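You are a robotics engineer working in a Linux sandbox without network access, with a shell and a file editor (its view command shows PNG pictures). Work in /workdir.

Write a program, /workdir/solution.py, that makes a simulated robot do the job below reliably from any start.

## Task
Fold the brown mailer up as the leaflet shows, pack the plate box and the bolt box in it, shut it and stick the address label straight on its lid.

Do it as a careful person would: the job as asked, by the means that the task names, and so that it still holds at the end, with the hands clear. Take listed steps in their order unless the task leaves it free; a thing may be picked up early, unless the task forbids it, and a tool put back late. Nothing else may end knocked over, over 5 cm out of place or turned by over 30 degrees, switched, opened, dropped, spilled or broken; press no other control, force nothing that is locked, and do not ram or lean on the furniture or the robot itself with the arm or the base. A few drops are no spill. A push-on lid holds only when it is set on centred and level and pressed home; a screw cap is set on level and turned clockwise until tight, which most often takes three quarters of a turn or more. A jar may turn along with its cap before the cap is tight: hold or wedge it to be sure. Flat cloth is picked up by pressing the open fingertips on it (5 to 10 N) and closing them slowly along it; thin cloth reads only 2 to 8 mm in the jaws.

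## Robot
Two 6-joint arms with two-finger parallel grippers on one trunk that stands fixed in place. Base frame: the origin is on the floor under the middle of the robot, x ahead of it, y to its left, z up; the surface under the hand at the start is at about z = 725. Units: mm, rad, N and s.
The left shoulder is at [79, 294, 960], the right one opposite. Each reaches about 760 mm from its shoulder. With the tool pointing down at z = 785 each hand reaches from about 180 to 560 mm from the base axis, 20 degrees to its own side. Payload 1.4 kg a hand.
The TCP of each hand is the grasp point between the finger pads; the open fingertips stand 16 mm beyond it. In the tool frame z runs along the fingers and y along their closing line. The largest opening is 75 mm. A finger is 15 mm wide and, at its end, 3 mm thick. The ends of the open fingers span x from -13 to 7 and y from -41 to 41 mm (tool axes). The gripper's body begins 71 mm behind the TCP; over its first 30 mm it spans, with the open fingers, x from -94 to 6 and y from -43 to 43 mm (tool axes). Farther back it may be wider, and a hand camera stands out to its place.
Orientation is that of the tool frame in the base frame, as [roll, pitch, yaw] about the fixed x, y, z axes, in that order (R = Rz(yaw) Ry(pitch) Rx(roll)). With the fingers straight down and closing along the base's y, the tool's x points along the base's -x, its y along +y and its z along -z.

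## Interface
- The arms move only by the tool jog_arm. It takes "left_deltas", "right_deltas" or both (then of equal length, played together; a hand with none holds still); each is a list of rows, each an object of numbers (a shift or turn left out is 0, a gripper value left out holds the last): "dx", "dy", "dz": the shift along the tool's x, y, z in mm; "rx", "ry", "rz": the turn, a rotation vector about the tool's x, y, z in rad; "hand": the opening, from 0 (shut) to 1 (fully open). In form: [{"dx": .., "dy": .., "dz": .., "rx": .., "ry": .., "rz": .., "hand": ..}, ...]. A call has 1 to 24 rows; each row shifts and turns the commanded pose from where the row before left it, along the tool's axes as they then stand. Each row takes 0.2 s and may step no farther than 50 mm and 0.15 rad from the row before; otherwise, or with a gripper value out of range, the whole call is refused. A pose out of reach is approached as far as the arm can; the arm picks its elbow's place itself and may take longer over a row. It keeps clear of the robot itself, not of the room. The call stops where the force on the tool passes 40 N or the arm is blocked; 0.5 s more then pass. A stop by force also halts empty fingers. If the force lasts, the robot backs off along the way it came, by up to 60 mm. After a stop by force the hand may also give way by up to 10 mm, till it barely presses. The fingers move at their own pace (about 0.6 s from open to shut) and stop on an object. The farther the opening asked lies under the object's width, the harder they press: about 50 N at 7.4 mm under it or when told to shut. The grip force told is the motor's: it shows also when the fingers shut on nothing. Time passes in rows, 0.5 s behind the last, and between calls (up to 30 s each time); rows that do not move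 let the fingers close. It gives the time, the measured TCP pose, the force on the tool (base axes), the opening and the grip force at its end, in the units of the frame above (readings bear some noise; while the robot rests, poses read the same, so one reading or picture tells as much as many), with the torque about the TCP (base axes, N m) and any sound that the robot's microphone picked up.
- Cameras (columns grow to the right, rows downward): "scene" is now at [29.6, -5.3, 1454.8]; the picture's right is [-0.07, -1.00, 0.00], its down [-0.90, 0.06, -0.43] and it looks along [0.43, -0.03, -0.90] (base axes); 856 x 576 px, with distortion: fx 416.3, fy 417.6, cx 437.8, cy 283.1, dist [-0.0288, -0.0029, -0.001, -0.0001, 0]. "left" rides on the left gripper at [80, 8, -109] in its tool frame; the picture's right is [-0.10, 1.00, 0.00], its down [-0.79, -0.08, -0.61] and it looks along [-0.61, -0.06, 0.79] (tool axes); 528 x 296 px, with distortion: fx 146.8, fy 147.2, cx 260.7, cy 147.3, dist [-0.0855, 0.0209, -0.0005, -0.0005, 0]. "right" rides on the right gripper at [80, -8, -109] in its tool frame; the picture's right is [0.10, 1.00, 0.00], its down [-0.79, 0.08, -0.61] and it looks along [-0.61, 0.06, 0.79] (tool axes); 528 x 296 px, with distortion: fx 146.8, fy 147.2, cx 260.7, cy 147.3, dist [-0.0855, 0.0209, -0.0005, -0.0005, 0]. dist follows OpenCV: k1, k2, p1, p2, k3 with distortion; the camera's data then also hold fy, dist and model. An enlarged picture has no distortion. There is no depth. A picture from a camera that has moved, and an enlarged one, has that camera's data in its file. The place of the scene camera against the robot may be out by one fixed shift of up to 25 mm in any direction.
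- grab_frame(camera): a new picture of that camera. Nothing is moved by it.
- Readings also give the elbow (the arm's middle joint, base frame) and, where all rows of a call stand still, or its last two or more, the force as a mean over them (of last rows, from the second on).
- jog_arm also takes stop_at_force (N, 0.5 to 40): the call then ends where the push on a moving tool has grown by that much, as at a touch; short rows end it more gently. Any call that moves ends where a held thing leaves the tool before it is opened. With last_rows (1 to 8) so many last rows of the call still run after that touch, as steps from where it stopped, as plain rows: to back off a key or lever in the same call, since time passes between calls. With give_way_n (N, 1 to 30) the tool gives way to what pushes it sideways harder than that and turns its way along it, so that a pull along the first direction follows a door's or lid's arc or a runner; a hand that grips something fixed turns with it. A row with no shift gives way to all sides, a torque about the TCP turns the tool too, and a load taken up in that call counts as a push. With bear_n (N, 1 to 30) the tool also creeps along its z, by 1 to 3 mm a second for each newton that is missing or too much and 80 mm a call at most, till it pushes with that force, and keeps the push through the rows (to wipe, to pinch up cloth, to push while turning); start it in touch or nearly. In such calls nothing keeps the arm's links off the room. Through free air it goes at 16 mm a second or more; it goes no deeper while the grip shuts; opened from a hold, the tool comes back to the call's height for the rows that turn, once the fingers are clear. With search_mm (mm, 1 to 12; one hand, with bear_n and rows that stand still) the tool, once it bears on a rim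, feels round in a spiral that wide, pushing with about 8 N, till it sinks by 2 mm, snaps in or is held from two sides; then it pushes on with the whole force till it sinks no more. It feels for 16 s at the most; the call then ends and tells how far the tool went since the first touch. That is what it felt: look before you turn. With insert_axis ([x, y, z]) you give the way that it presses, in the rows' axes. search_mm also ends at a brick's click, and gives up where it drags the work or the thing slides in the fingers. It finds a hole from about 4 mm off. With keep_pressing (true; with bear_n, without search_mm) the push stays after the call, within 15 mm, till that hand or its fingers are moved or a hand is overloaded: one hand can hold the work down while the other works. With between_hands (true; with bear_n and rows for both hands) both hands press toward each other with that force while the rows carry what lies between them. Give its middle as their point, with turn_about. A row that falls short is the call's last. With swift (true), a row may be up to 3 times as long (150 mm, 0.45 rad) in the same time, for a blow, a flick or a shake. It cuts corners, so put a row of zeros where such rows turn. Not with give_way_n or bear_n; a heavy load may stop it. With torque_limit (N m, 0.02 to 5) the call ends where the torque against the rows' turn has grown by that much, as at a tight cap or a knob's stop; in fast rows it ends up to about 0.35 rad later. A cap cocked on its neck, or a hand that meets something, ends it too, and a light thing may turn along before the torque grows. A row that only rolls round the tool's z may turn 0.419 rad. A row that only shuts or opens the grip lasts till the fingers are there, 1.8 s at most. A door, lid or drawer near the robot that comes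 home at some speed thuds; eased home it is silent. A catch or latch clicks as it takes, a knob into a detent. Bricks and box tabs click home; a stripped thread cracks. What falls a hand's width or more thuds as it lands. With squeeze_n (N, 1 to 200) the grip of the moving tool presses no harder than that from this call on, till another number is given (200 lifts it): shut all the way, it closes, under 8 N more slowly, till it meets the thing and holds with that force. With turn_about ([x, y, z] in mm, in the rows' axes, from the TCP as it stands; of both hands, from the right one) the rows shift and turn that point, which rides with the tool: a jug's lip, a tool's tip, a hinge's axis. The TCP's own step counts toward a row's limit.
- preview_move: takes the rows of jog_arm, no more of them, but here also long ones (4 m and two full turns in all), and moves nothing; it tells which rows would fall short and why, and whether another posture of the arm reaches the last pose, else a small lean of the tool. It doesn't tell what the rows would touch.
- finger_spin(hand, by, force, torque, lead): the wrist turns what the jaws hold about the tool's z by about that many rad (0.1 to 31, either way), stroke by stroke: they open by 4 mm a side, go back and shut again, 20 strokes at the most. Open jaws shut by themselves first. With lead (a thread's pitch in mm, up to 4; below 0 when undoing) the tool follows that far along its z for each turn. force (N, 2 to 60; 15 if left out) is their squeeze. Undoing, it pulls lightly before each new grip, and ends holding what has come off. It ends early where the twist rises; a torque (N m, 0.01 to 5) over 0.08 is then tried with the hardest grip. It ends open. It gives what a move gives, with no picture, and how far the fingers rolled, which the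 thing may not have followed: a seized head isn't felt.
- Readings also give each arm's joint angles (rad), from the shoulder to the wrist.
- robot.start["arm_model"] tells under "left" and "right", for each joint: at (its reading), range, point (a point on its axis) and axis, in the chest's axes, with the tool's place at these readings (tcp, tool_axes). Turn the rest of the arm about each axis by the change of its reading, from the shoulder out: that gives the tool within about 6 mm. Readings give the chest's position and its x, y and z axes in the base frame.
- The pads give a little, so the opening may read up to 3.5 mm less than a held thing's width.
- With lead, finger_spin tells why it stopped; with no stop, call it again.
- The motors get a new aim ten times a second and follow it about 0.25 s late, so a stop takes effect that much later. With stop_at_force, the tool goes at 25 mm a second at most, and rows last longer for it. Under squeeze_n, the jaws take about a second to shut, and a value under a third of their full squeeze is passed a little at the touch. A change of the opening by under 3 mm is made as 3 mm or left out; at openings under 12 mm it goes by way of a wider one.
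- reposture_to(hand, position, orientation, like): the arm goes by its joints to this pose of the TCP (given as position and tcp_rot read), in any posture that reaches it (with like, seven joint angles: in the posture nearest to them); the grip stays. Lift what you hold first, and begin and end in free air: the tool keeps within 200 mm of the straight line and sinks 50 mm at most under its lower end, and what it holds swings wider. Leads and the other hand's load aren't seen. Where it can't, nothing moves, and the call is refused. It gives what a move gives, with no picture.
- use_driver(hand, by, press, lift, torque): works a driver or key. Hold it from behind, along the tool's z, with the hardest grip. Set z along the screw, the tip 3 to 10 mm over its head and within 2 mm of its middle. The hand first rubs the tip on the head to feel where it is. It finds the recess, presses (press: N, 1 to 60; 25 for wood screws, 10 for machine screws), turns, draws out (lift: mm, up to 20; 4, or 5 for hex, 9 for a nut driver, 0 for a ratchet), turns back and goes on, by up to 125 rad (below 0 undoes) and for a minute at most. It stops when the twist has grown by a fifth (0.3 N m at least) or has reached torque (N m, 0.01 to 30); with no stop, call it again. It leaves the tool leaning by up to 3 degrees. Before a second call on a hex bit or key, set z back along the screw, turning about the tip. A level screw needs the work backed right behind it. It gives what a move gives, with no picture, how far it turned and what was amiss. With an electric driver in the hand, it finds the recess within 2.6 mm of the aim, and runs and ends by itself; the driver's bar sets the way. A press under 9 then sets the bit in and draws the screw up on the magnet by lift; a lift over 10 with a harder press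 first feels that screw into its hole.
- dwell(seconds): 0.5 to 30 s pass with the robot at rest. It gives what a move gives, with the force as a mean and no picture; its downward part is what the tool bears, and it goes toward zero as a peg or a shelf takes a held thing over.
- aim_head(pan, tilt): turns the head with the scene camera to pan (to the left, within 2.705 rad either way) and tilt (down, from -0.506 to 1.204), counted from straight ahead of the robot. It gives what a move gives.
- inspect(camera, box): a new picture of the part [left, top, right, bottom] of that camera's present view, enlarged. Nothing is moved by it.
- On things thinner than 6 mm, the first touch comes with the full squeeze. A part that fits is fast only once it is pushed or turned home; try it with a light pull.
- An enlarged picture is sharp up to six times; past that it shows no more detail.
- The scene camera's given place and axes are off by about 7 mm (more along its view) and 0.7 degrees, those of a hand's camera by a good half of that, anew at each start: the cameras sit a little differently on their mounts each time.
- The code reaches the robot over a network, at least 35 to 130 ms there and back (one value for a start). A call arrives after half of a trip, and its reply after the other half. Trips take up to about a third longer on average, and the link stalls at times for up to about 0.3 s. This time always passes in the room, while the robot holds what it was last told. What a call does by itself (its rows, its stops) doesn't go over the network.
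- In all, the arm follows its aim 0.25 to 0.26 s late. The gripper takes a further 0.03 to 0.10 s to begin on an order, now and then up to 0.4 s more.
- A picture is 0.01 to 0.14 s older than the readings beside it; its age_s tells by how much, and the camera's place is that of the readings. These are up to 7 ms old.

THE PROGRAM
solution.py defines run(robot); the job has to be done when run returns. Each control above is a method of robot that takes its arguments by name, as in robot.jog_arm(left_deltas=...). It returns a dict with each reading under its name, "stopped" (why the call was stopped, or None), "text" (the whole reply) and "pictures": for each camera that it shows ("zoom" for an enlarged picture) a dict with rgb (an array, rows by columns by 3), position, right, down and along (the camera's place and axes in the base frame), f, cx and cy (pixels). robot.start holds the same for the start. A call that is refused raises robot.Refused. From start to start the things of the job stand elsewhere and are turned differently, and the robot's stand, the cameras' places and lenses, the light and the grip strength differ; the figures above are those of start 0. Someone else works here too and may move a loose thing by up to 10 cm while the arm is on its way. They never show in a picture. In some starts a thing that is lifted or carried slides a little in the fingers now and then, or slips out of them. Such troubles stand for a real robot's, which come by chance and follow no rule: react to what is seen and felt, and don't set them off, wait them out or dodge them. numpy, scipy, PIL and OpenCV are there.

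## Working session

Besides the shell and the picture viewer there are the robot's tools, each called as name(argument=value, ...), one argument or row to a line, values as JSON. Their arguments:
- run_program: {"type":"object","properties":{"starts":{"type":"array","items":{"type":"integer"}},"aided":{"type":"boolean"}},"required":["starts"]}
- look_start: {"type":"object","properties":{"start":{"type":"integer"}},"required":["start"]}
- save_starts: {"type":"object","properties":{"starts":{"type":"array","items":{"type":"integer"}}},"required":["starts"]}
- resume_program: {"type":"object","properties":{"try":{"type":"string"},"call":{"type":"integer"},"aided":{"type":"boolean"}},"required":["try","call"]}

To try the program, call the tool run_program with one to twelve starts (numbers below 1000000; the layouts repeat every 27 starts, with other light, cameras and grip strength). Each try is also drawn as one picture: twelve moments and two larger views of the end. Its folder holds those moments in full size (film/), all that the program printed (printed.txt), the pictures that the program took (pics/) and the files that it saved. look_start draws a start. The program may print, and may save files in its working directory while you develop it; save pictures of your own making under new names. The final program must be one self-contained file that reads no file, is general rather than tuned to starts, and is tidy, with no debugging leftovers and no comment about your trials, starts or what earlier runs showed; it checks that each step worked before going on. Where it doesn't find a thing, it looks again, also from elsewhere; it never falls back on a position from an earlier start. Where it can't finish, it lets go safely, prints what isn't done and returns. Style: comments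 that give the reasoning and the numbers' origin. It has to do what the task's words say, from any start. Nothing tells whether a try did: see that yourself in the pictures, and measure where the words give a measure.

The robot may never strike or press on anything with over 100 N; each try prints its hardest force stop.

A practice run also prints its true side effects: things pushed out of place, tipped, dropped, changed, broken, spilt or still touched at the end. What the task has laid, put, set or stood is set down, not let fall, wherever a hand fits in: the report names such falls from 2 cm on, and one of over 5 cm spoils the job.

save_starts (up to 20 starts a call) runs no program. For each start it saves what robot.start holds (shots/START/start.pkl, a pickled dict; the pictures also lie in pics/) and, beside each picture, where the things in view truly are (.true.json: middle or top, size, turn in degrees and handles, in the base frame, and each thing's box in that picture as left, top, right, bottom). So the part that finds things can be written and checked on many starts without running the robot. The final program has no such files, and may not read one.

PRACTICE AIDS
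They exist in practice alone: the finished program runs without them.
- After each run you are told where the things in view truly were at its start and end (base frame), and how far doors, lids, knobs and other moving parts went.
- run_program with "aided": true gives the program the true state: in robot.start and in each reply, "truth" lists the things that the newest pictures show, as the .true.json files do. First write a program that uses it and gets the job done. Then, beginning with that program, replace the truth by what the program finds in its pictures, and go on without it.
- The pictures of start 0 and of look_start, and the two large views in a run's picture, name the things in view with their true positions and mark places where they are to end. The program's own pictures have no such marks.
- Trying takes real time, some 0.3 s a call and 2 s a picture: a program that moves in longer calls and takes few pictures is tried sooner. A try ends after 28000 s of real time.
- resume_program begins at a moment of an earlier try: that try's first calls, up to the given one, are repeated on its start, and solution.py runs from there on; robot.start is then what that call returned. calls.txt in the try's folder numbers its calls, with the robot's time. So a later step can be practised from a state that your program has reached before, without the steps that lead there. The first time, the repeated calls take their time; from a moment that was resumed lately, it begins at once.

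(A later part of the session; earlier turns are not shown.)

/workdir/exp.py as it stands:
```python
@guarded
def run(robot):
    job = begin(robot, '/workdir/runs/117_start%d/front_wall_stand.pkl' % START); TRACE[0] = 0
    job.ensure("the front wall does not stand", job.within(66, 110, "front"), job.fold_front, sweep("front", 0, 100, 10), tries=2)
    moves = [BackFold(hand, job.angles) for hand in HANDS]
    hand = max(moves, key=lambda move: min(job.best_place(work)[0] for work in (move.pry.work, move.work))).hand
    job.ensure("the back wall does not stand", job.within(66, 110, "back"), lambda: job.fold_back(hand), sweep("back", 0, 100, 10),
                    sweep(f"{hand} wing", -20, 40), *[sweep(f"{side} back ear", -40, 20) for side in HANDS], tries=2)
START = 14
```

View /workdir/tmp/ends.png

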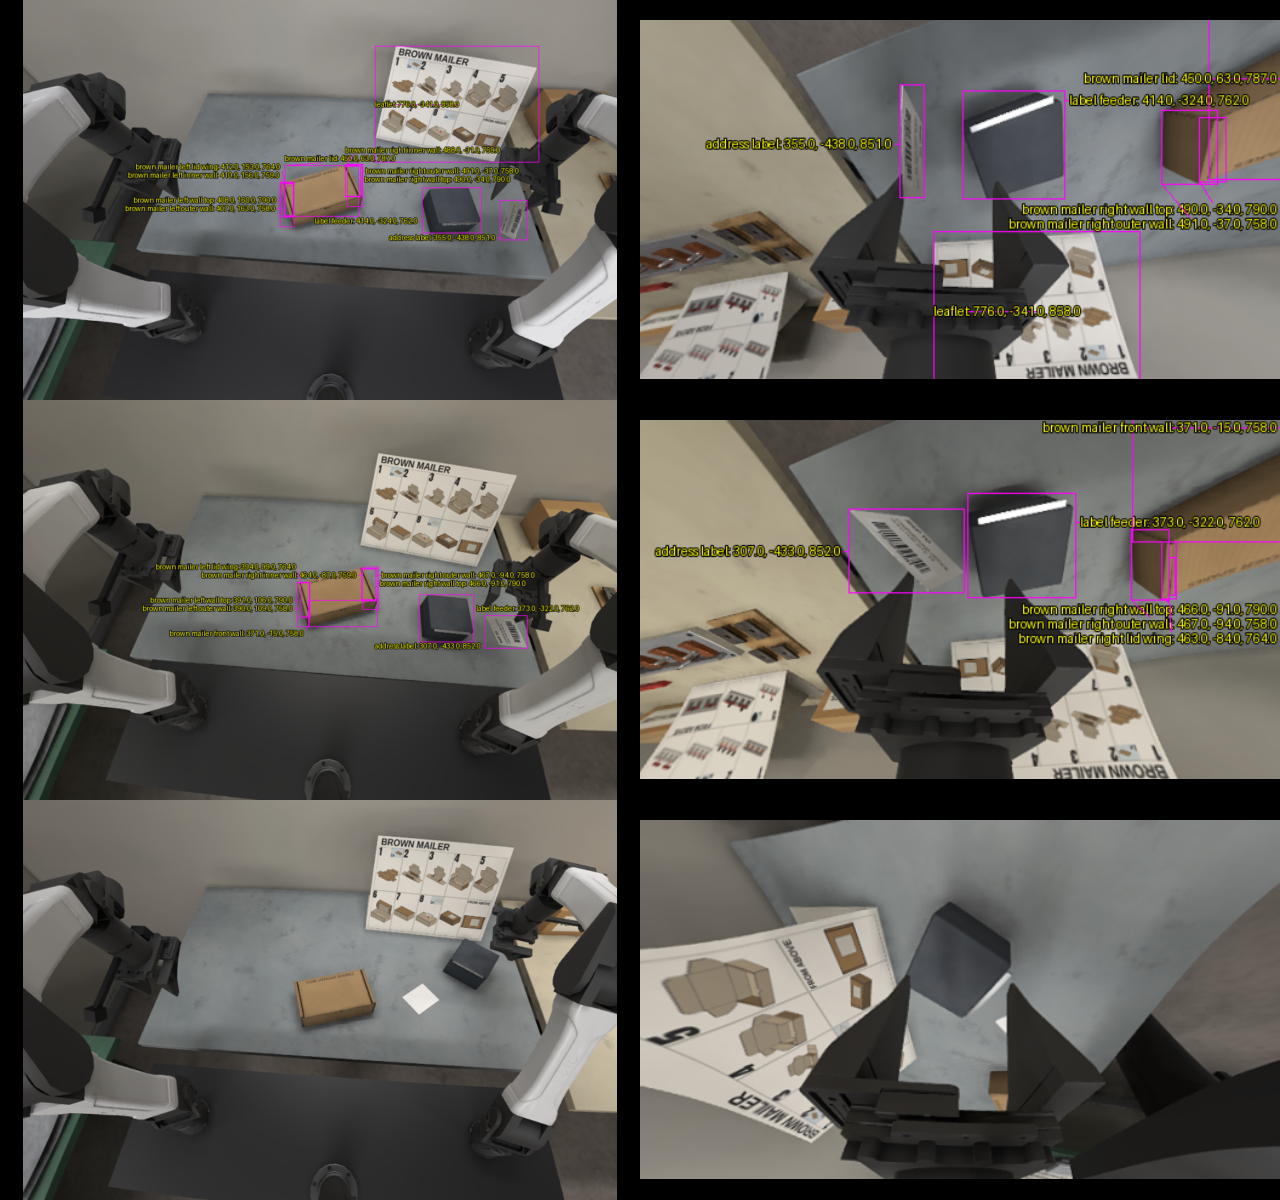

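```bash
cd /workdir && ls && wc -l src/* && cat build.sh && cat sub.py
```

```text
L
S
V
__pycache__
build.sh
core.py
dev.py
devlayer.py
dry.py
dryall.sh
drysum.py
exp.py
last.sh
lay.py
maps.py
old
pics
prysum.py
runs
shots
solution.py
src
start0
sub.py
t1.py
t10.py
t11.py
t12.py
t13.py
t14.py
t15.py
t16.py
t17.py
t18.py
t19.py
t2.py
t20.py
t21.py
t22.py
t23.py
t24.py
t3.py
t4.py
t5.py
t6.py
t7.py
t8.py
t9.py
tmp
vis.py
whole.py
why.py
   280 src/a_base.py
   106 src/b_mailer.py
   161 src/c_rig.py
   317 src/d_see.py
   133 src/e_things.py
    52 src/f_label.py
   227 src/g_moves.py
   223 src/m_job.py
   254 src/n_place.py
   258 src/o_fold.py
   212 src/p_pack.py
    66 src/q_shut.py
    95 src/r_label.py
   157 src/s_steps.py
    14 src/z_run.py
  2555 total
#!/bin/bash
# ./build.sh exp.py : core + dev layer + experiment -> solution.py
cd /workdir; cat src/[a-y]_*.py > core.py
if [ -n "$1" ]; then cat core.py devlayer.py $1 > solution.py; else cat core.py src/z_*.py > solution.py; fi
def sub(f,a,b,n=1):
    f='/workdir/src/'+f if '/' not in f and not f.startswith(('dev','dry','exp')) else f
    s=open(f).read(); assert a in s,(f,a[:60]); assert n==0 or s.count(a)==1,('multi',f,a[:60]); open(f,'w').write(s.replace(a,b))
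```

```bash
cd /workdir && cat src/c_rig.py
```

```text
# ---------------------------------------------------------------- moving the hands

class Rig:
    """Both arms. The robot takes relative rows only, so the commanded poses are kept here."""

    def __init__(self, robot):
        self.robot, self.reading = robot, robot.start
        chest = np.array(robot.start["chest position"], float)
        self.arms = {h: Arm(robot.start["arm_model"][h], chest) for h in HANDS}
        self.commanded = {h: self.read(h) for h in HANDS}
        self.mounts = {h: (robot.start["pictures"][h]["position"] - self.read(h)[0]) @ self.read(h)[1] for h in HANDS}
        self.aims = {h: self.here(h) for h in HANDS}
        self.clicks, self.adrift = 0, set()

    def read(self, hand):
        return (np.array(self.reading[hand + "_position"], float),
                Rotation.from_euler("xyz", self.reading[hand + "_tcp_rot"]).as_matrix())

    def pose(self, hand):
        return self.arms[hand].true(*self.read(hand))

    def camera_error(self, hand, read, errors=None):
        """The rigid motion (R, t) from where the hand's camera is said to be to where it is."""
        arm = self.arms[hand]
        errors = arm.errors if errors is None else errors
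        p, R = arm.true(*read, errors)
        Q = R @ turn(np.radians(errors[12:])) @ read[1].T
        return Q, p + R @ (self.mounts[hand] + errors[9:12]) - Q @ (read[0] + read[1] @ self.mounts[hand])

    def tip(self, hand, at=TIP):
        p, R = self.pose(hand)
        return p + R @ at

    def here(self, hand, at=TIP):
        return Aim(self.tip(hand, at), self.pose(hand)[1], at=at)

    def force(self, hand):
        """The force on the tool."""
        return np.array(self.reading[hand + "_ft_force"], float)

    def opening(self, hand):
        return self.reading[hand + "_gripper_width"]

    def squeeze(self, hand):
        return self.reading[hand + "_gripper_force"]

    def call(self, control, **arguments):
        try:
            self.reading = getattr(self.robot, control)(**arguments)
        except self.robot.Refused as reason:
            self.aims = {h: self.here(h) for h in HANDS}
            raise Blocked(reason) from None
        self.clicks += self.reading["text"].count("click")

    def rows(self, goals, step, swing):
        """Cuts the way through `goals` ({hand: (position, attitude, opening)}) into rows.
        Each comes with the commanded poses that it leads to."""
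        now, rows = dict(self.commanded), []
        for goal in goals:
            start = dict(now)
            turns = {h: rotvec(start[h][1].T @ goal[h][1]) for h in goal}
            count = int(np.ceil(max(1, *(max(np.linalg.norm(goal[h][0] - start[h][0]) / step,
                                             np.linalg.norm(turns[h]) / swing) - 1e-6 for h in goal))))
            for share in np.arange(1, count + 1) / count:
                row = {}
                for h, (end, _, opening) in goal.items():
                    p, R = start[h][0] + (end - start[h][0]) * share, start[h][1] @ turn(turns[h] * share)
                    delta = np.r_[now[h][1].T @ (p - now[h][0]), rotvec(now[h][1].T @ R)]
                    row[h] = dict(zip(("dx", "dy", "dz", "rx", "ry", "rz"), map(float, delta)))
                    if opening is not None:
                        row[h]["hand"] = float(np.clip(opening / OPEN, 0, 1))
                    now[h] = p, R
                rows.append((row, dict(now)))
        return rows

    def go(self, paths, step=30.0, swing=0.13, **options):
        """Plays {hand: aim or list of aims} together, `step` mm and `swing` rad a row at the most."""
        paths = {h: path if isinstance(path, list) else [path] for h, path in paths.items()}
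        aims = [{h: path[min(i, len(path) - 1)] for h, path in paths.items()} for i in range(max(map(len, paths.values())))]
        rows = self.rows([{h: (*self.arms[h].command(a), a.opening) for h, a in both.items()} for both in aims], step, swing)
        while rows:
            self.call("jog_arm", **{h + "_deltas": [row[h] for row, _ in rows[:24]] for h in rows[0][0]}, **options)
            stopped, short = self.reading["stopped"], re.search(r"out of reach.*?row (\d+)", self.reading["text"])
            if not stopped and not short:
                self.commanded, rows = rows[:24][-1][1], rows[24:]
                continue
            # A stop changes the commands of both hands, and so does a row that falls short.
            self.wait(1.5)
            self.commanded, self.adrift = {h: self.reckoned(h) for h in HANDS}, set(HANDS)
            if not stopped or "held thing left" not in stopped:
                self.aims = {h: self.here(h) for h in HANDS}
                raise Blocked(stopped or "a pose is out of reach")
            # Card that springs out from between the fingers is no reason to stop.
            rest = rows[int(re.search(r"row (\d+)", stopped)[1]) - 1:]
            rows = self.rows([{h: (*poses[h], OPEN * row[h]["hand"] if "hand" in row.get(h, ()) else None) for h in HANDS}
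                              for row, poses in rest], step, swing)
        self.aims.update(aims[-1])

    def reckoned(self, hand):
        """The hand's command, roughly: the load that is read stems from how far each joint trails it."""
        arm, (p, R) = self.arms[hand], self.read(hand)
        q = arm.solve(p, R, False)[0]
        p0, R0, pts, axs = arm.chain(q)
        torques = np.cross(axs, p0 - pts) @ self.force(hand) / 1000 + axs @ self.reading[hand + "_wrist_torque"]
        p1, R1 = arm.chain(q - torques / arm.STIFFNESS / 1.06)[:2]
        return p + p1 - p0, R1 @ R0.T @ R

    def reset(self, hand):
        """Gives a hand in free air its present pose as its command, which is then known exactly again."""
        pose = self.read(hand)
        self.call("reposture_to", hand=hand, position=self.reading[hand + "_position"],
                  orientation=self.reading[hand + "_tcp_rot"], like=self.reading[hand + "_joint angles"])
        self.commanded[hand] = pose
        self.adrift.remove(hand)

    def settle(self, hand, aim):
        """Goes to an aim in free air and makes up for sag and friction. Gives a function that does so for
        other aims nearby."""
        shift, spin = np.zeros(3), np.zeros(3)
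        mend = lambda a: Aim(a.point + shift, turn(spin) @ a.R, a.opening, a.force, a.at)
        for _ in range(4):
            self.go({hand: mend(aim)}, step=15)
            miss, twist = aim.point - self.tip(hand, aim.at), rotvec(aim.R @ self.pose(hand)[1].T)
            if np.linalg.norm(miss) < 1.2 and np.linalg.norm(twist) < 0.012:
                break
            shift, spin = np.clip(shift + 0.8 * miss, -15, 15), np.clip(spin + 0.8 * twist, -0.08, 0.08)
        return mend

    def wait(self, seconds):
        self.call("dwell", seconds=seconds)

    def touch(self, hand, aim):
        """Lowers the tool point from where it is onto the surface at `aim`; gives the height read there."""
        self.go({hand: [aim.moved(12 * UP), aim.moved(-2 * UP), aim.moved(-4 * UP, force=-3 * UP)]}, step=7)
        return self.tip(hand, aim.at)[2]

    def press(self, hand, aim, force):
        """Stands the hand on `aim` with a downward force. The arm is stiff that way, so the full force is
        fed forward from the pose read in a light touch, not from the pose aimed at."""
        self.go({hand: [aim.moved(6 * UP), aim, aim.moved(0, force=-9 * UP)]}, step=8)
        self.go({hand: self.here(hand, aim.at).moved(0, aim.opening, -force * UP)}, step=6)

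    def balls(self, hand, aim=None, opening=None):
        aim = aim or self.aims[hand]
        return arm_balls(self.arms[hand], aim.tcp, aim.R, self.opening(hand) if opening is None else opening)

    def margin(self, hand, p, R):
        """How far poses are from the arm's limits (rad). The robot refuses poses with any part of the
        hand within 170 mm of the trunk's middle plane; 100 mm from there count as one radian."""
        balls = hand_balls(OPEN)
        ahead = (p[..., None, 0] + R[..., 0, :] @ balls[:, :3].T - balls[:, 3]).min(-1)
        return np.minimum(self.arms[hand].solve(p, R)[1], (ahead - 160) / 100)

    def glide(self, hand, start, end):
        """Waypoints from one aim to another with all joints turning evenly, which keeps off their limits."""
        arm = self.arms[hand]
        a, b = arm.solve(start.tcp, start.R)[0], arm.solve(end.tcp, end.R)[0]
        poses = [arm.place(q) for q in np.linspace(a, b, int(max(np.abs(b - a).max() / 0.1, np.linalg.norm(end.tcp - start.tcp) / 25)) + 2)[1:-1]]
        return [Aim(p + R @ TIP, R, end.opening) for p, R in poses] + [end]
```

```bash
cd /workdir && cat src/a_base.py src/b_mailer.py
```

```text
import contextlib
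import itertools
import re

import cv2
import numpy as np
from scipy import ndimage
from scipy.spatial import cKDTree
from scipy.spatial.transform import Rotation

UP = np.array([0.0, 0.0, 1.0])
HANDS = ("left", "right")
OTHER = {"left": "right", "right": "left"}
# The sign of the mailer's x on each hand's side (x runs to the robot's right, y to the lid).
SIDE = {"left": -1, "right": 1}


class GiveUp(Exception):
    """The job cannot go on; the text says what is not done."""


class Blocked(Exception):
    """A move ended before its last row."""


# ---------------------------------------------------------------- geometry

def vec(*v):
    return np.array(v, float)


def unit(v):
    return v / np.maximum(np.linalg.norm(v, axis=-1, keepdims=True), 1e-12)


def turn(rotvec):
    return cv2.Rodrigues(np.asarray(rotvec, float))[0]


def rotvec(R):
    return Rotation.from_matrix(R).as_rotvec()


def sin(deg):
    return np.sin(np.radians(deg))


def cos(deg):
    return np.cos(np.radians(deg))


def wrap(deg):
    return (deg + 180) % 360 - 180


def yawed(deg):
    return Rotation.from_rotvec(np.radians(deg)[..., None] * UP).as_matrix()


def axes(z, x):
    """The tool attitude with its fingers along z and its camera side as near to x as can be."""
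    z = unit(np.asarray(z, float))
    x = unit(x - z * (x @ z))
    return np.column_stack([x, np.cross(z, x), z])


def pointing(azimuth, tilt, camera):
    """Fingers `tilt` degrees off straight down towards `azimuth`, the camera on the side `camera`."""
    return axes(vec(cos(azimuth) * sin(tilt), sin(azimuth) * sin(tilt), -cos(tilt)),
                vec(cos(camera), sin(camera), 0))


class Frame:
    """A place on the table, or an array of them: an origin and a turn about the vertical."""

    def __init__(self, origin, yaw):
        self.origin, self.yaw = np.asarray(origin, float), np.asarray(yaw, float)
        self.R = yawed(self.yaw)

    def __call__(self, *p):
        return self.origin + (self.R @ np.asarray(p[0] if len(p) == 1 else p, float)[..., None])[..., 0]

    def __getitem__(self, index):
        return Frame(self.origin[index], self.yaw[index])

    def local(self, p):
        return ((np.asarray(p, float) - self.origin)[..., None, :] @ self.R)[..., 0, :]

    def inverse(self):
        return Frame(self.local(np.zeros(3)), -self.yaw)


def cheapest_chain(costs, links):
    """One option for each station, such that their costs and those of the links between them sum to least."""
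    total, choices = costs[0], []
    for cost in costs[1:]:
        ways = total + links
        choices.append(ways.argmin(1))
        total = cost + ways.min(1)
    chain = [total.argmin()]
    for choice in choices[::-1]:
        chain.insert(0, choice[chain[0]])
    return chain, total.min()


# ---------------------------------------------------------------- the arms

# The middle of the shut fingertips in the tool frame (task sheet: 16 mm beyond the TCP).
TIP = vec(1, 0, 16)
OPEN = 75.0
# The edge of the gripper's body behind the fingers' straight side (task sheet).
PALM = vec(6, 0, -71)


def fingertip(R, towards, opening=OPEN):
    """The tool point at the tip of that finger which lies towards the given direction. The tip is
    12 mm wide, so a leaning finger stands on its lower corner."""
    return TIP + vec(-6 * np.clip(R[2, 0] / 0.15, -1, 1), np.sign(R[:, 1] @ towards) * (opening / 2 + 1), 0)


def leading(R, push):
    """The point of the shut fingertips (12 by 5 mm) that comes first in the direction `push`."""
    return TIP + np.clip(unit(push) @ R / 0.3, -1, 1) * (6, 2.5, 0)


def _attitudes(step=13):
    tilts = np.arange(0, 80, step)
    ways = [(a, t) for t in tilts for a in np.linspace(0, 360, int(360 * sin(t) / step) + 1, endpoint=False)]
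    return np.array([pointing(a, t, a) @ yawed(roll) for a, t in ways for roll in range(0, 360, 20)])


# All attitudes with the fingers pointing below the level, and what it costs to swing from one to another.
ATTITUDES = _attitudes()
SWING = np.degrees(np.arccos(np.clip((np.inner(*[ATTITUDES.reshape(-1, 9).astype(np.float32)] * 2) - 1) / 2, -1, 1)))
SWING_COST = np.where(SWING < 25, 0.02 * SWING ** 2, np.inf)


class Aim:
    """A waypoint, or an array of them: tool point `at` on `point` with attitude R, exerting `force` there."""

    def __init__(self, point, R, opening=None, force=None, at=TIP):
        self.point, self.R, self.opening, self.at = np.asarray(point, float), R, opening, at
        self.force = np.zeros(3) if force is None else np.asarray(force, float)

    @property
    def tcp(self):
        return self.point - self.R @ self.at

    def moved(self, shift, opening=None, force=None):
        return Aim(self.point + shift, self.R, self.opening if opening is None else opening, force, self.at)

    def placed(self, frame):
        """The same waypoint, given in `frame` (or in each of many), in base coordinates."""
        return Aim(frame(self.point), frame.R @ self.R, self.opening, frame.R @ self.force, self.at)


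class Arm:
    """Kinematics of one arm, with its link lengths taken from robot.start["arm_model"]."""

    JOINTS = [0, 1, 3, 4, 5, 6]       # the third of the seven readings is no joint and stays 0
    # N m per rad: the torque read over how far each joint stays behind its command.
    # The links bend by another 6 % of that, which only the hand's camera shows.
    STIFFNESS = vec(80, 80, 80, 10, 10, 10) / 1.06

    # What the calibration may find, as standard deviations: offsets of the six joints (degrees), a shift
    # of the whole arm (mm), and the hand camera's shift (mm) and turn (degrees) on its mount.
    SLACK = vec(1, 1, 1, 4, 4, 4, 10, 10, 10, 3, 3, 3, 0.4, 0.4, 0.4)

    def __init__(self, model, chest):
        self.errors = np.zeros(len(self.SLACK))
        self.load = np.zeros((0, 4))       # balls that fill what the hand carries
        pick = lambda key: np.array(model[key], float)[self.JOINTS]
        self.rest, self.range = pick("at"), pick("range")
        self.points, self.axes = pick("point") + chest, unit(pick("axis"))
        self.crosses = np.cross(np.eye(3), self.axes[:, None])
        self.tcp = np.array(model["tcp"]) + chest
        u, _, v = np.linalg.svd(np.array(model["tool_axes"]).T)
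        self.R = u @ v
        # With all joints at zero the arm stands upright, which lays its lengths bare.
        p, R, pts, axs = self.chain(np.zeros(6))
        self.sign = -np.sign(axs[0, 2])
        self.foot, self.shoulder = pts[0], pts[1]
        self.upper = np.linalg.norm(pts[2] - pts[1])
        fore = pts[3] - pts[2]
        self.fore, self.crank = np.linalg.norm(fore), np.arctan2(fore[0], fore[2])
        wrist = vec(pts[5, 0], pts[4, 1], pts[4, 2])
        self.neck, self.wrist = np.linalg.norm(wrist - pts[3]), R.T @ (wrist - p)

    def chain(self, q):
        """TCP poses and the joints' points and axes, for joint angles of any leading shape."""
        R, t, pts, axs = np.eye(3) + 0 * q[..., :1, None], 0 * q[..., :3], [], []
        for i, (point, axis, cross) in enumerate(zip(self.points, self.axes, self.crosses)):
            pts.append(R @ point + t)
            axs.append(R @ axis)
            angle = q[..., i, None, None] - self.rest[i]
            R = R + R @ (np.sin(angle) * cross + (1 - np.cos(angle)) * (cross @ cross))
            t = pts[-1] - R @ point
        return R @ self.tcp + t, R @ self.R, np.stack(pts, -2), np.stack(axs, -2)

    def solve(self, p, R, true=True):
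        """Joint readings for true (or read) TCP poses of any leading shape, their least distance from a
        limit (negative if out of reach), and the places of shoulder, elbow, wrist pitch joint and wrist."""
        dot = lambda a, b: (a * b).sum(-1)
        offsets, shift = np.radians(self.errors[:6]) * true, self.errors[6:9] * true
        wrist = p - shift + R @ self.wrist
        azimuth = np.arctan2(wrist[..., 1] - self.foot[1], wrist[..., 0] - self.foot[0])
        out = np.stack([np.cos(azimuth), np.sin(azimuth), 0 * azimuth], -1)
        across = np.cross(UP, out)
        z, x = R[..., 2], R[..., 0]
        pitch = np.arctan2(dot(z, out), z[..., 2]) % (2 * np.pi)
        neck = np.sin(pitch)[..., None] * out + np.cos(pitch)[..., None] * UP
        joint = wrist - self.neck * neck
        shoulder = vec(*self.foot[:2], self.shoulder[2]) + (self.shoulder[0] - self.foot[0]) * out
        r, h = dot(joint - shoulder, out), (joint - shoulder)[..., 2]
        bend = (r * r + h * h - self.upper ** 2 - self.fore ** 2) / (2 * self.upper * self.fore)
        gamma = np.arccos(np.clip(bend, -1, 1))
        q2 = np.arctan2(r, h) - np.arctan2(self.fore * np.sin(gamma), self.upper + self.fore * np.cos(gamma))
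        q3 = gamma - self.crank
        x0 = np.cos(pitch)[..., None] * out - np.sin(pitch)[..., None] * UP
        q = np.stack([-self.sign * azimuth, q2, q3, pitch - q2 - q3,
                      np.arccos(np.clip(-self.sign * dot(z, across), -1, 1)),
                      -self.sign * np.arctan2(dot(np.cross(x0, x), z), dot(x0, x))], -1) - offsets
        margin = np.minimum(q - self.range[:, 0], self.range[:, 1] - q).min(-1)
        # A nearly stretched elbow counts as a limit too: there the arm cannot push along itself.
        margin = np.minimum(margin, 3 * (0.94 - bend))
        elbow = shoulder + self.upper * (np.sin(q2)[..., None] * out + np.cos(q2)[..., None] * UP)
        return q, margin, np.stack([shoulder, elbow, joint, wrist], -2) + shift

    def place(self, q, errors=None):
        """The true pose at these joint readings."""
        errors = self.errors if errors is None else errors
        p, R = self.chain(q + np.radians(errors[:6]))[:2]
        return p + errors[6:9], R

    def true(self, p, R, errors=None):
        """The true pose for a pose as it is read."""
        q = self.solve(p, R, False)[0]
        (p0, R0), (p1, R1) = self.chain(q)[:2], self.place(q, errors)
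        return p + p1 - p0, R1 @ R0.T @ R

    def command(self, aim):
        """The pose to command so that the soft joints, once bent, give the aim's pose and force."""
        q = self.solve(aim.tcp, aim.R)[0]
        p0, R0, pts, axs = self.chain(q + np.radians(self.errors[:6]))
        levers = np.cross(axs, (aim.point - self.errors[6:9])[..., None, :] - pts)
        p1, R1 = self.chain(q + (levers * aim.force[..., None, :]).sum(-1) / 1000 / self.STIFFNESS)[:2]
        return aim.tcp + p1 - p0 - self.errors[6:9], R1 @ np.swapaxes(R0, -1, -2) @ aim.R


def hand_balls(opening):
    """Balls (x, y, z, radius; tool frame) that fill fingers, slide, motor and camera."""
    finger = [(1, 1, 13, 3), (-4, 3, 0, 6), (-2, 4, -15, 7), (-20, 4, -12, 6), (-2, 7, -32, 9),
              (-22, 7, -32, 9), (-42, 6, -32, 8)]
    balls = [(x, s * (opening / 2 + y), z, r) for x, y, z, r in finger for s in (-1, 1)]
    balls += [(x, s * (opening / 2 + 10), -58, 13) for x in (-6, -32, -58, -85) for s in (-1, 1)]
    balls += [(x, y, -86, 20) for x in (-12, -44, -76) for y in (-26, 0, 26)]
    balls += [(-44, 0, -120, 34), (-44, 0, -166, 40), (10, 0, -127, 9), (35, 0, -127, 9),
              (60, 0, -127, 9), (86, 0, -126, 22)]
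    return np.array(balls, float)


LINKS = 11       # so many of an arm's balls, the last, fill the wrist's motor and the links


def arm_balls(arm, p, R, opening):
    """Centres (leading shape of p, ball, 3) and radii of the balls that fill a whole arm."""
    hand = np.vstack([hand_balls(opening), arm.load])
    joints = arm.solve(p, R)[2]
    t = np.linspace(0.2, 1, 5)[:, None]
    links = [joints[..., i, None, :] * (1 - t) + joints[..., i + 1, None, :] * t for i in (0, 1)]
    shoulder, elbow, joint, wrist = np.moveaxis(joints, -2, 0)
    motor = wrist + 65 * unit(np.cross(wrist - joint, np.cross(elbow - shoulder, joint - elbow)))
    centres = p[..., None, :] + hand[:, :3] @ np.swapaxes(R, -1, -2)
    return np.concatenate([centres, motor[..., None, :]] + links, -2), np.r_[hand[:, 3], 35, np.full(10, 42.0)]


def gap(a, b):
    """The least distance between two sets of balls."""
    distance = np.linalg.norm(a[0][..., :, None, :] - b[0][..., None, :, :], axis=-1)
    return (distance - a[1][:, None] - b[1]).min((-1, -2))


# ---------------------------------------------------------------- the mailer

CARD = 3.0


def _blank():
    """The die-cut blank, measured off a rectified picture (mm; x along the box, y to the lid).
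    name: (parent, a point of its crease, the way it lies from there, outline)."""
    both = lambda half: half + [(-x, y) for x, y in half[::-1]]
    notch = [(11, -124), (8, -117), (3, -113.5)]
    panels = {
        "base": (None, None, None, both([(108, -62), (108, 62)])),
        "front": ("base", (0, -62), (0, -1), both([(105.5, -62), (105.5, -124)] + notch)),
        "back": ("base", (0, 62), (0, 1), both([(105, 62), (105, 124.6)])),
        "lid": ("back", (0, 124.6), (0, 1), both([(97, 124.6), (97, 243)])),
        "tuck": ("lid", (0, 243), (0, 1), both([(92.5, 243), (92.5, 282), (90, 291), (83, 298), (73, 301)])),
    }
    ear = [(105, 64), (159, 64), (163, 68), (163, 106), (138, 120), (105, 121.5)]
    wing = [(97, 128), (108, 130), (120, 138), (134, 153), (151, 177), (151, 220), (97, 238)]
    for hand, s in SIDE.items():
        flap = lambda parent, x, outline: (parent, (s * x, 0), (s, 0), [(s * a, b) for a, b in outline])
        panels.update({
            f"{hand} front ear": flap("front", 105, [(x, -y) for x, y in ear]),
            f"{hand} back ear": flap("back", 105, ear),
            f"{hand} wing": flap("lid", 96.5, wing),
            f"{hand} outer": flap("base", 108, [(108, -63), (171, -63), (171, 63), (108, 63)]),
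            f"{hand} top": flap(f"{hand} outer", 171, [(171, -59), (177.4, -59), (177.4, 59), (171, 59)]),
            f"{hand} inner": flap(f"{hand} top", 177.4, [(177.4, -59), (240, -56), (240, 56), (177.4, 59)]),
        })
    return panels


PANELS = _blank()


class Hinge:
    """A crease through `point`; its flap lies along `flat` at 0 degrees and along `raised` at 90."""

    def __init__(self, point, flat, raised=UP):
        self.point, self.flat, self.raised = np.asarray(point, float), np.asarray(flat, float), raised

    def along(self, angle):
        return self.flat * cos(angle) + self.raised * sin(angle)

    def normal(self, angle):
        return self.along(angle + 90)

    def at(self, angle, radius, behind=0.0):
        """A point `radius` out on the flap and `behind` it on the side that pushes it on."""
        return self.point + radius * self.along(angle) - behind * self.normal(angle)

    def astride(self, angle, side, lean):
        """The attitude of fingers that point down both faces of the flap at `angle`. They lean by `lean`
        towards `side`, a way along the crease; the camera is on the other side."""
        return axes(side * sin(lean) - self.along(angle) * cos(lean), -side)


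def panel_poses(angles):
    """For each panel the (R, t) that takes points of the flat blank to their folded places."""
    poses = {}
    for name, (parent, point, way, _) in PANELS.items():
        if parent is None:
            poses[name] = np.eye(3), vec(0, 0, CARD / 2)
            continue
        R, t = poses[parent]
        Q, pivot = turn(vec(way[1], -way[0], 0) * np.radians(angles.get(name, 0.0))), vec(*point, 0)
        poses[name] = R @ Q, t + R @ (pivot - Q @ pivot)
    return poses


def locked_shape(hands):
    return {f"{hand} {name}": angle for hand in hands for name, angle in (("outer", 90.0), ("top", 88.0), ("inner", 92.0))}


def crease(name, angles, x=0.0, y=0.0):
    """The named panel's crease as it now stands (mailer frame), taken at blank position x or y."""
    parent, point, way, _ = PANELS[name]
    R, t = panel_poses(angles)[parent]
    return Hinge(R @ vec(point[0] or x, point[1] or y, 0) + t, R @ vec(*way, 0), R @ UP)


def outside(angles, panel, x, y, behind=0.0):
    """Where the blank's point x, y lies on the panel's outer face (or `behind` it), and the inward normal."""
    R, t = panel_poses(angles)[panel]
    return R @ vec(x, y, -CARD / 2 - behind) + t, R @ UP


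def _samples(outline, pitch=8):
    outline = np.array(outline, np.float32)
    low, high = outline.min(0), outline.max(0)
    grid = [(x, y) for x in np.arange(low[0], high[0], pitch) for y in np.arange(low[1], high[1], pitch)]
    points = [p for p in grid if cv2.pointPolygonTest(outline, (float(p[0]), float(p[1])), True) > 3]
    for a, b in zip(outline, np.roll(outline, -1, 0)):
        points += list(np.linspace(a, b, int(np.linalg.norm(b - a) / pitch) + 1, endpoint=False))
    return np.c_[np.array(points), np.zeros(len(points))]


SAMPLES = {name: _samples(panel[3]) for name, panel in PANELS.items()}


def card_points(angles, names=PANELS):
    """Points all over the folded card (mailer frame)."""
    poses = panel_poses(angles)
    return np.vstack([SAMPLES[name] @ poses[name][0].T + poses[name][1] for name in names])
```

```bash
cd /workdir && cat src/m_job.py
```

```text
# ---------------------------------------------------------------- the job

# Where fingertips may stand on the card: x from, to, y from, to.
BASE = (-100, 100, -58, 58)
FLAPS = {"left": (-168, -110, -58, 58), "right": (110, 168, -58, 58)}


def stack(aims):
    return np.array([a.tcp for a in aims]), np.array([a.R for a in aims])


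def together(*works):
    return {hand: sum((work.get(hand, []) for work in works), []) for hand in HANDS if any(hand in work for work in works)}


def apart(a, b):
    """How far two frames differ (mm), with a degree as the 2 mm that it makes at the box's corners."""
    return np.linalg.norm(a.origin - b.origin) + 2 * abs(wrap(a.yaw - b.yaw))


def sweep(name, low, high, step=20):
    return [{name: angle} for angle in np.arange(low, high + 1, step)]


class Job:
    def __init__(self, robot):
        self.robot, self.rig = robot, Rig(robot)
        self.table, self.edge = 725.0, 0.0
        self.mailer, self.angles = None, dict.fromkeys(CREASES, np.float64(0))
        self.blocks, self.things = {}, {}
        self.holding, self.pried, self.locked, self.packed, self.peels = None, set(), set(), set(), []
        self.scene, self.scene_error = robot.start["pictures"]["scene"], (np.eye(3), np.zeros(3))

    # ------------------------------------------------------------ looking

    def view(self, camera, points=None, hidden_by=None):
        """A new picture; with `points` an enlarged one of the part that shows them."""
        rig = self.rig
        error = self.scene_error if camera == "scene" else rig.camera_error(camera, rig.read(camera))
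        balls = [rig.balls(h, rig.here(h)) for h in HANDS]
        balls = np.vstack([b[0] for b in balls]), np.concatenate([b[1] for b in balls])
        if points is None:
            picture = self.robot.grab_frame(camera=camera)["pictures"][camera]
            self.scene = picture if camera == "scene" else self.scene
        else:
            whole = View(self.scene, balls, error)
            pixels = whole.project(points)
            low, high = np.maximum(pixels.min(0) - 20, 0), np.minimum(pixels.max(0) + 20, whole.size - 1)
            picture = self.robot.inspect(camera=camera, box=[int(v) for v in (*low, *high)])["pictures"]["zoom"]
        return View(picture, balls, error, hidden_by)

    def search(self, view):
        """Searches the whole view for the mailer. Gives its place and the share of its outline that shows
        there. A shut box looks the same either way round, so it is sought within 60 degrees of its last turn."""
        yaws = range(-180, 180, 4) if self.mailer is None else self.mailer.yaw + np.arange(-60, 61, 4)
        card = Card(locate_card(view, self.angles, self.table, yaws), self.angles)
        card, found, _ = fit_card([view], card, {"place": (15, 4), "camera": (3, 0.3)}, (8, 6, 4, 3, 3))
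        self.note(f"search {share(found):.2f} {card.frame.origin} {card.frame.yaw:.0f}")
        return card.frame, share(found)

    def find_mailer(self):
        """Searches with the hands out of the way, and with the head turned otherwise if that is not enough."""
        for pan, tilt in ((0.08, 1.05), (0.08, 0.9), (-0.3, 1.05), (0.45, 1.05)):
            self.robot.aim_head(pan=pan, tilt=tilt)
            frame, matched = self.search(self.view("scene"))
            if matched > 0.5:
                self.mailer = frame
                return
        raise GiveUp("the mailer is not to be seen")

    def approach(self, hand, aim):
        """Takes the hand to an aim in the mailer's frame. A mailer that no hand holds may be moved meanwhile."""
        self.travel(hand, aim.placed(self.mailer))
        if self.holding or self.dry:
            return
        view = self.view("scene")
        here = share(fit_card([view], Card(self.mailer, self.angles), {"place": (1.5, 0.5)}, (3, 3))[1])
        self.note(f"approach {here:.2f}")
        if here < 0.6:
            frame, there = self.search(view)
            if there > here + 0.15 and apart(frame, self.mailer) > 8:
                self.mailer = frame
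                raise Blocked("the mailer has been moved")

    def look(self, *doubts, place=(6, 2)):
        """Measures the mailer anew. Each doubt is a list of shapes that some creases may have by now;
        `place` says how far (mm, degrees) it may have moved. Gives the share of its outline that was found."""
        region = self.mailer(np.vstack([card_points({**self.angles, **shape}) for shapes in ([{}], *doubts) for shape in shapes]))
        view = self.view("scene", np.vstack([region + 20 * way for way in np.r_[np.eye(3), -np.eye(3)][[0, 1, 3, 4]]]))
        slack = {"place": place, "camera": (0.7, 0.1), **{name: 2.5 for name in CREASES if name not in locked_shape(self.locked)}}
        card, found, _ = fit_card([view], Card(self.mailer, self.angles), slack, (40, 30, 20, 12, 8, 5, 4, 4))
        for shapes in doubts:
            card = likeliest(view, card, shapes)
        if doubts:
            card, found, _ = fit_card([view], card, {**slack, "place": (3, 1)}, (8, 5, 4, 4))
        self.note(f"look share {share(found):.2f} moved {self.mailer.local(card.frame.origin)[:2]} {card.frame.yaw - self.mailer.yaw:.1f}")
        self.shown(view, card, doubts)
        self.mailer, self.angles = card.frame, {**card.angles, **locked_shape(self.locked)}
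        return share(found)

    def shown(self, view, card, doubts):
        pass

    def viewpoints(self, hand, count, seed):
        """Poses over the blank whose pictures show much of its outline, with the wrist as varied as can be."""
        random, tree, outline = np.random.default_rng(seed), self.obstacles(), self.mailer(card_points({}))
        options = []
        while len(options) < 150:
            R = pointing(random.uniform(-180, 180), random.uniform(0, 55), random.uniform(-180, 180))
            aim = Aim(self.mailer(random.uniform(-200, 200), random.uniform(-130, 250), random.uniform(60, 140)), R, 0)
            # The hand's camera sits 80 mm out and 109 mm back, and looks 38 degrees across the fingers.
            sight = unit(outline - aim.tcp - R @ vec(80, 0, -109)) @ R
            shown = (np.abs(sight @ vec(0.79, 0, 0.61)) < 0.85 * (sight @ vec(-0.61, 0, 0.79))) & (sight[:, 0] > -0.85)
            if shown.mean() > 0.55 and self.reach(hand, [aim]) > 0.2 and self.clearance(hand, [aim], tree)[0] > 50:
                options.append(aim)
        joints = self.rig.arms[hand].solve(*stack(options))[0]
        chosen = [int(np.argmax([a.point[2] - 200 * a.R[2, 2] for a in options]))]
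        while len(chosen) < count:
            chosen.append(np.linalg.norm(joints[:, None] - joints[chosen], axis=2).min(1).argmax())
        return [options[chosen[0]]] + [options[i] for i in sorted(chosen[1:], key=lambda i: joints[i, 5])]

    def calibrate(self, seed):
        """Lets each hand look at the flat blank and touch it. Tells whether the blank lay still meanwhile."""
        calibration, first = Calibration(self.rig, self.mailer), self.mailer
        for hand in HANDS:
            count = 0
            for aim in self.viewpoints(hand, 8, seed):
                self.travel(hand, aim)
                self.rig.wait(0.5)
                view = self.view(hand)
                _, found, covariance = fit_card([view], Card(self.mailer, {}), {"camera": (15, 5)}, (25, 25, 16, 12, 8, 5, 4, 3, 3))
                if share(found) > 0.65:
                    misses = calibration.add_view(hand, view, covariance[-6:, -6:])
                    self.mailer, count = calibration.frame(), count + 1
            if count < 5:
                return False
            # Pictures leave some doubt how far the camera is behind the fingertips; a touch settles it.
            options = [Aim(p, pointing(0, 0, 180), 0) for p in self.mailer(card_points({}, ("base", "front", "back", "lid")))
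                       if abs(self.mailer.local(p)[0]) < 80 and -100 < self.mailer.local(p)[1] < 220]
            spot = max(options, key=lambda a: self.reach(hand, [a])).moved(CARD / 2 * UP)
            self.travel(hand, spot.moved(25 * UP))
            self.rig.touch(hand, spot)
            misses = calibration.add_touch(hand)
            self.mailer = calibration.frame()
            self.let_go(hand)
            self.park()
        if apart(self.search(self.view("scene"))[0], first) > 5:
            return False
        view = self.view("scene", self.mailer(card_points({})))
        found = fit_card([view], Card(self.mailer, {}), {"camera": (15, 1)}, (40, 30, 16, 12, 8, 5, 4, 3, 3))[1]
        self.scene_error = view.error()
        self.note(f"calibrated misses {misses * 10} scene {share(found):.2f} {view.eye - view.told[0]} {calibration.found * 10}")
        return True

    # ------------------------------------------------------------ getting about

    def obstacles(self, card=True):
        clouds = list(self.things.values()) + ([self.mailer(card_points(self.angles))] if card and self.mailer is not None else [])
        return cKDTree(np.vstack(clouds + [np.zeros(3)]))

    def clearance(self, hand, aims, tree, table=True):
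        """For each aim the arm's least distance from things, table, robot and other arm."""
        opening = self.rig.opening(hand) if aims[-1].opening is None else aims[-1].opening
        centres, radii = balls = arm_balls(self.rig.arms[hand], *stack(aims), opening)
        free = np.minimum(tree.query(centres)[0] - 3, centres[..., 2] - self.table + 20 * (not table)) - radii
        return np.minimum(free.min(-1), gap(balls, self.rig.balls(OTHER[hand])) - 15)

    def reach(self, hand, aims):
        return self.rig.margin(hand, *stack(aims)).min()

    def room(self, hand, aims, names):
        """How much room (mm) aims in the mailer's frame leave to things and to the named panels.
        The distance from the arm's limits counts too, with 100 mm for a radian."""
        arm, aims = self.rig.arms[hand], [a.placed(self.mailer) for a in aims]
        tree = cKDTree(np.vstack([self.mailer(card_points(self.angles, names)), *self.things.values()]))
        commands = map(np.array, zip(*[arm.command(a) for a in aims]))
        balls = [arm_balls(arm, a.tcp, a.R, a.opening) for a in aims]
        free = min((tree.query(centres)[0] - radii).min() for centres, radii in balls)
        return min(free, 100 * self.reach(hand, aims), 100 * self.rig.margin(hand, *commands).min())

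    def home(self, hand, aside=400):
        return Aim(vec(300, -SIDE[hand] * aside, self.table + 230), pointing(0, 10, 180), self.rig.aims[hand].opening)

    def park(self):
        """Takes the hands that hold nothing to the sides, where they hide nothing."""
        for hand in HANDS:
            if hand != self.holding:
                self.travel(hand, self.home(hand))

    def travel(self, hand, goal):
        """Takes a hand that is clear of everything to `goal`. Where something is in the way, three
        waypoints (near the start, halfway, near the goal) are shifted at random till it is passed."""
        rig, random = self.rig, np.random.default_rng(0)
        if np.linalg.norm(goal.point - rig.aims[hand].point) < 1 and np.allclose(goal.R, rig.aims[hand].R):
            return
        tree = self.obstacles()
        start = Aim(rig.aims[hand].point, rig.aims[hand].R, goal.opening, at=rig.aims[hand].at)
        need = min(20, self.clearance(hand, [start, goal], tree).min() - 1)
        margin = min(0.06, self.reach(hand, [start, goal]) - 0.01)
        direct = rig.glide(hand, start, goal)
        anchors = start, direct[(len(direct) - 1) // 2], goal

        def rate(shifts):
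            stops = [start] + [a.moved(shift) for a, shift in zip(anchors, shifts) if shift.any()] + [goal]
            path = [a for one, two in zip(stops, stops[1:]) for a in rig.glide(hand, one, two)]
            lack = np.maximum(need - self.clearance(hand, path, tree), 0) + 300 * np.maximum(margin - rig.margin(hand, *stack(path)), 0)
            return lack.sum() + 3 * lack.max() + 0.01 * np.abs(shifts).sum(), lack.max(), shifts, path
        best = rate(np.zeros((3, 3)))
        for attempt in range(400):
            if best[1] < 0.5 + attempt / 100:
                break
            change = random.normal((0, 0, 0.5), 1, (3, 3)) * random.choice((10, 30, 60)) * (random.random((3, 1)) < 0.6)
            best = min(best, rate(best[2] * (random.random() > 0.1) + change), key=lambda option: option[0])
        self.note(f"travel {hand} attempt {attempt} lack {best[1]:.0f} need {need:.0f}")
        rig.go({hand: best[3]}, step=45, swing=0.145)
        if hand in rig.adrift:
            rig.reset(hand)
            rig.go({hand: goal})

    def note(self, *text):
        pass
```

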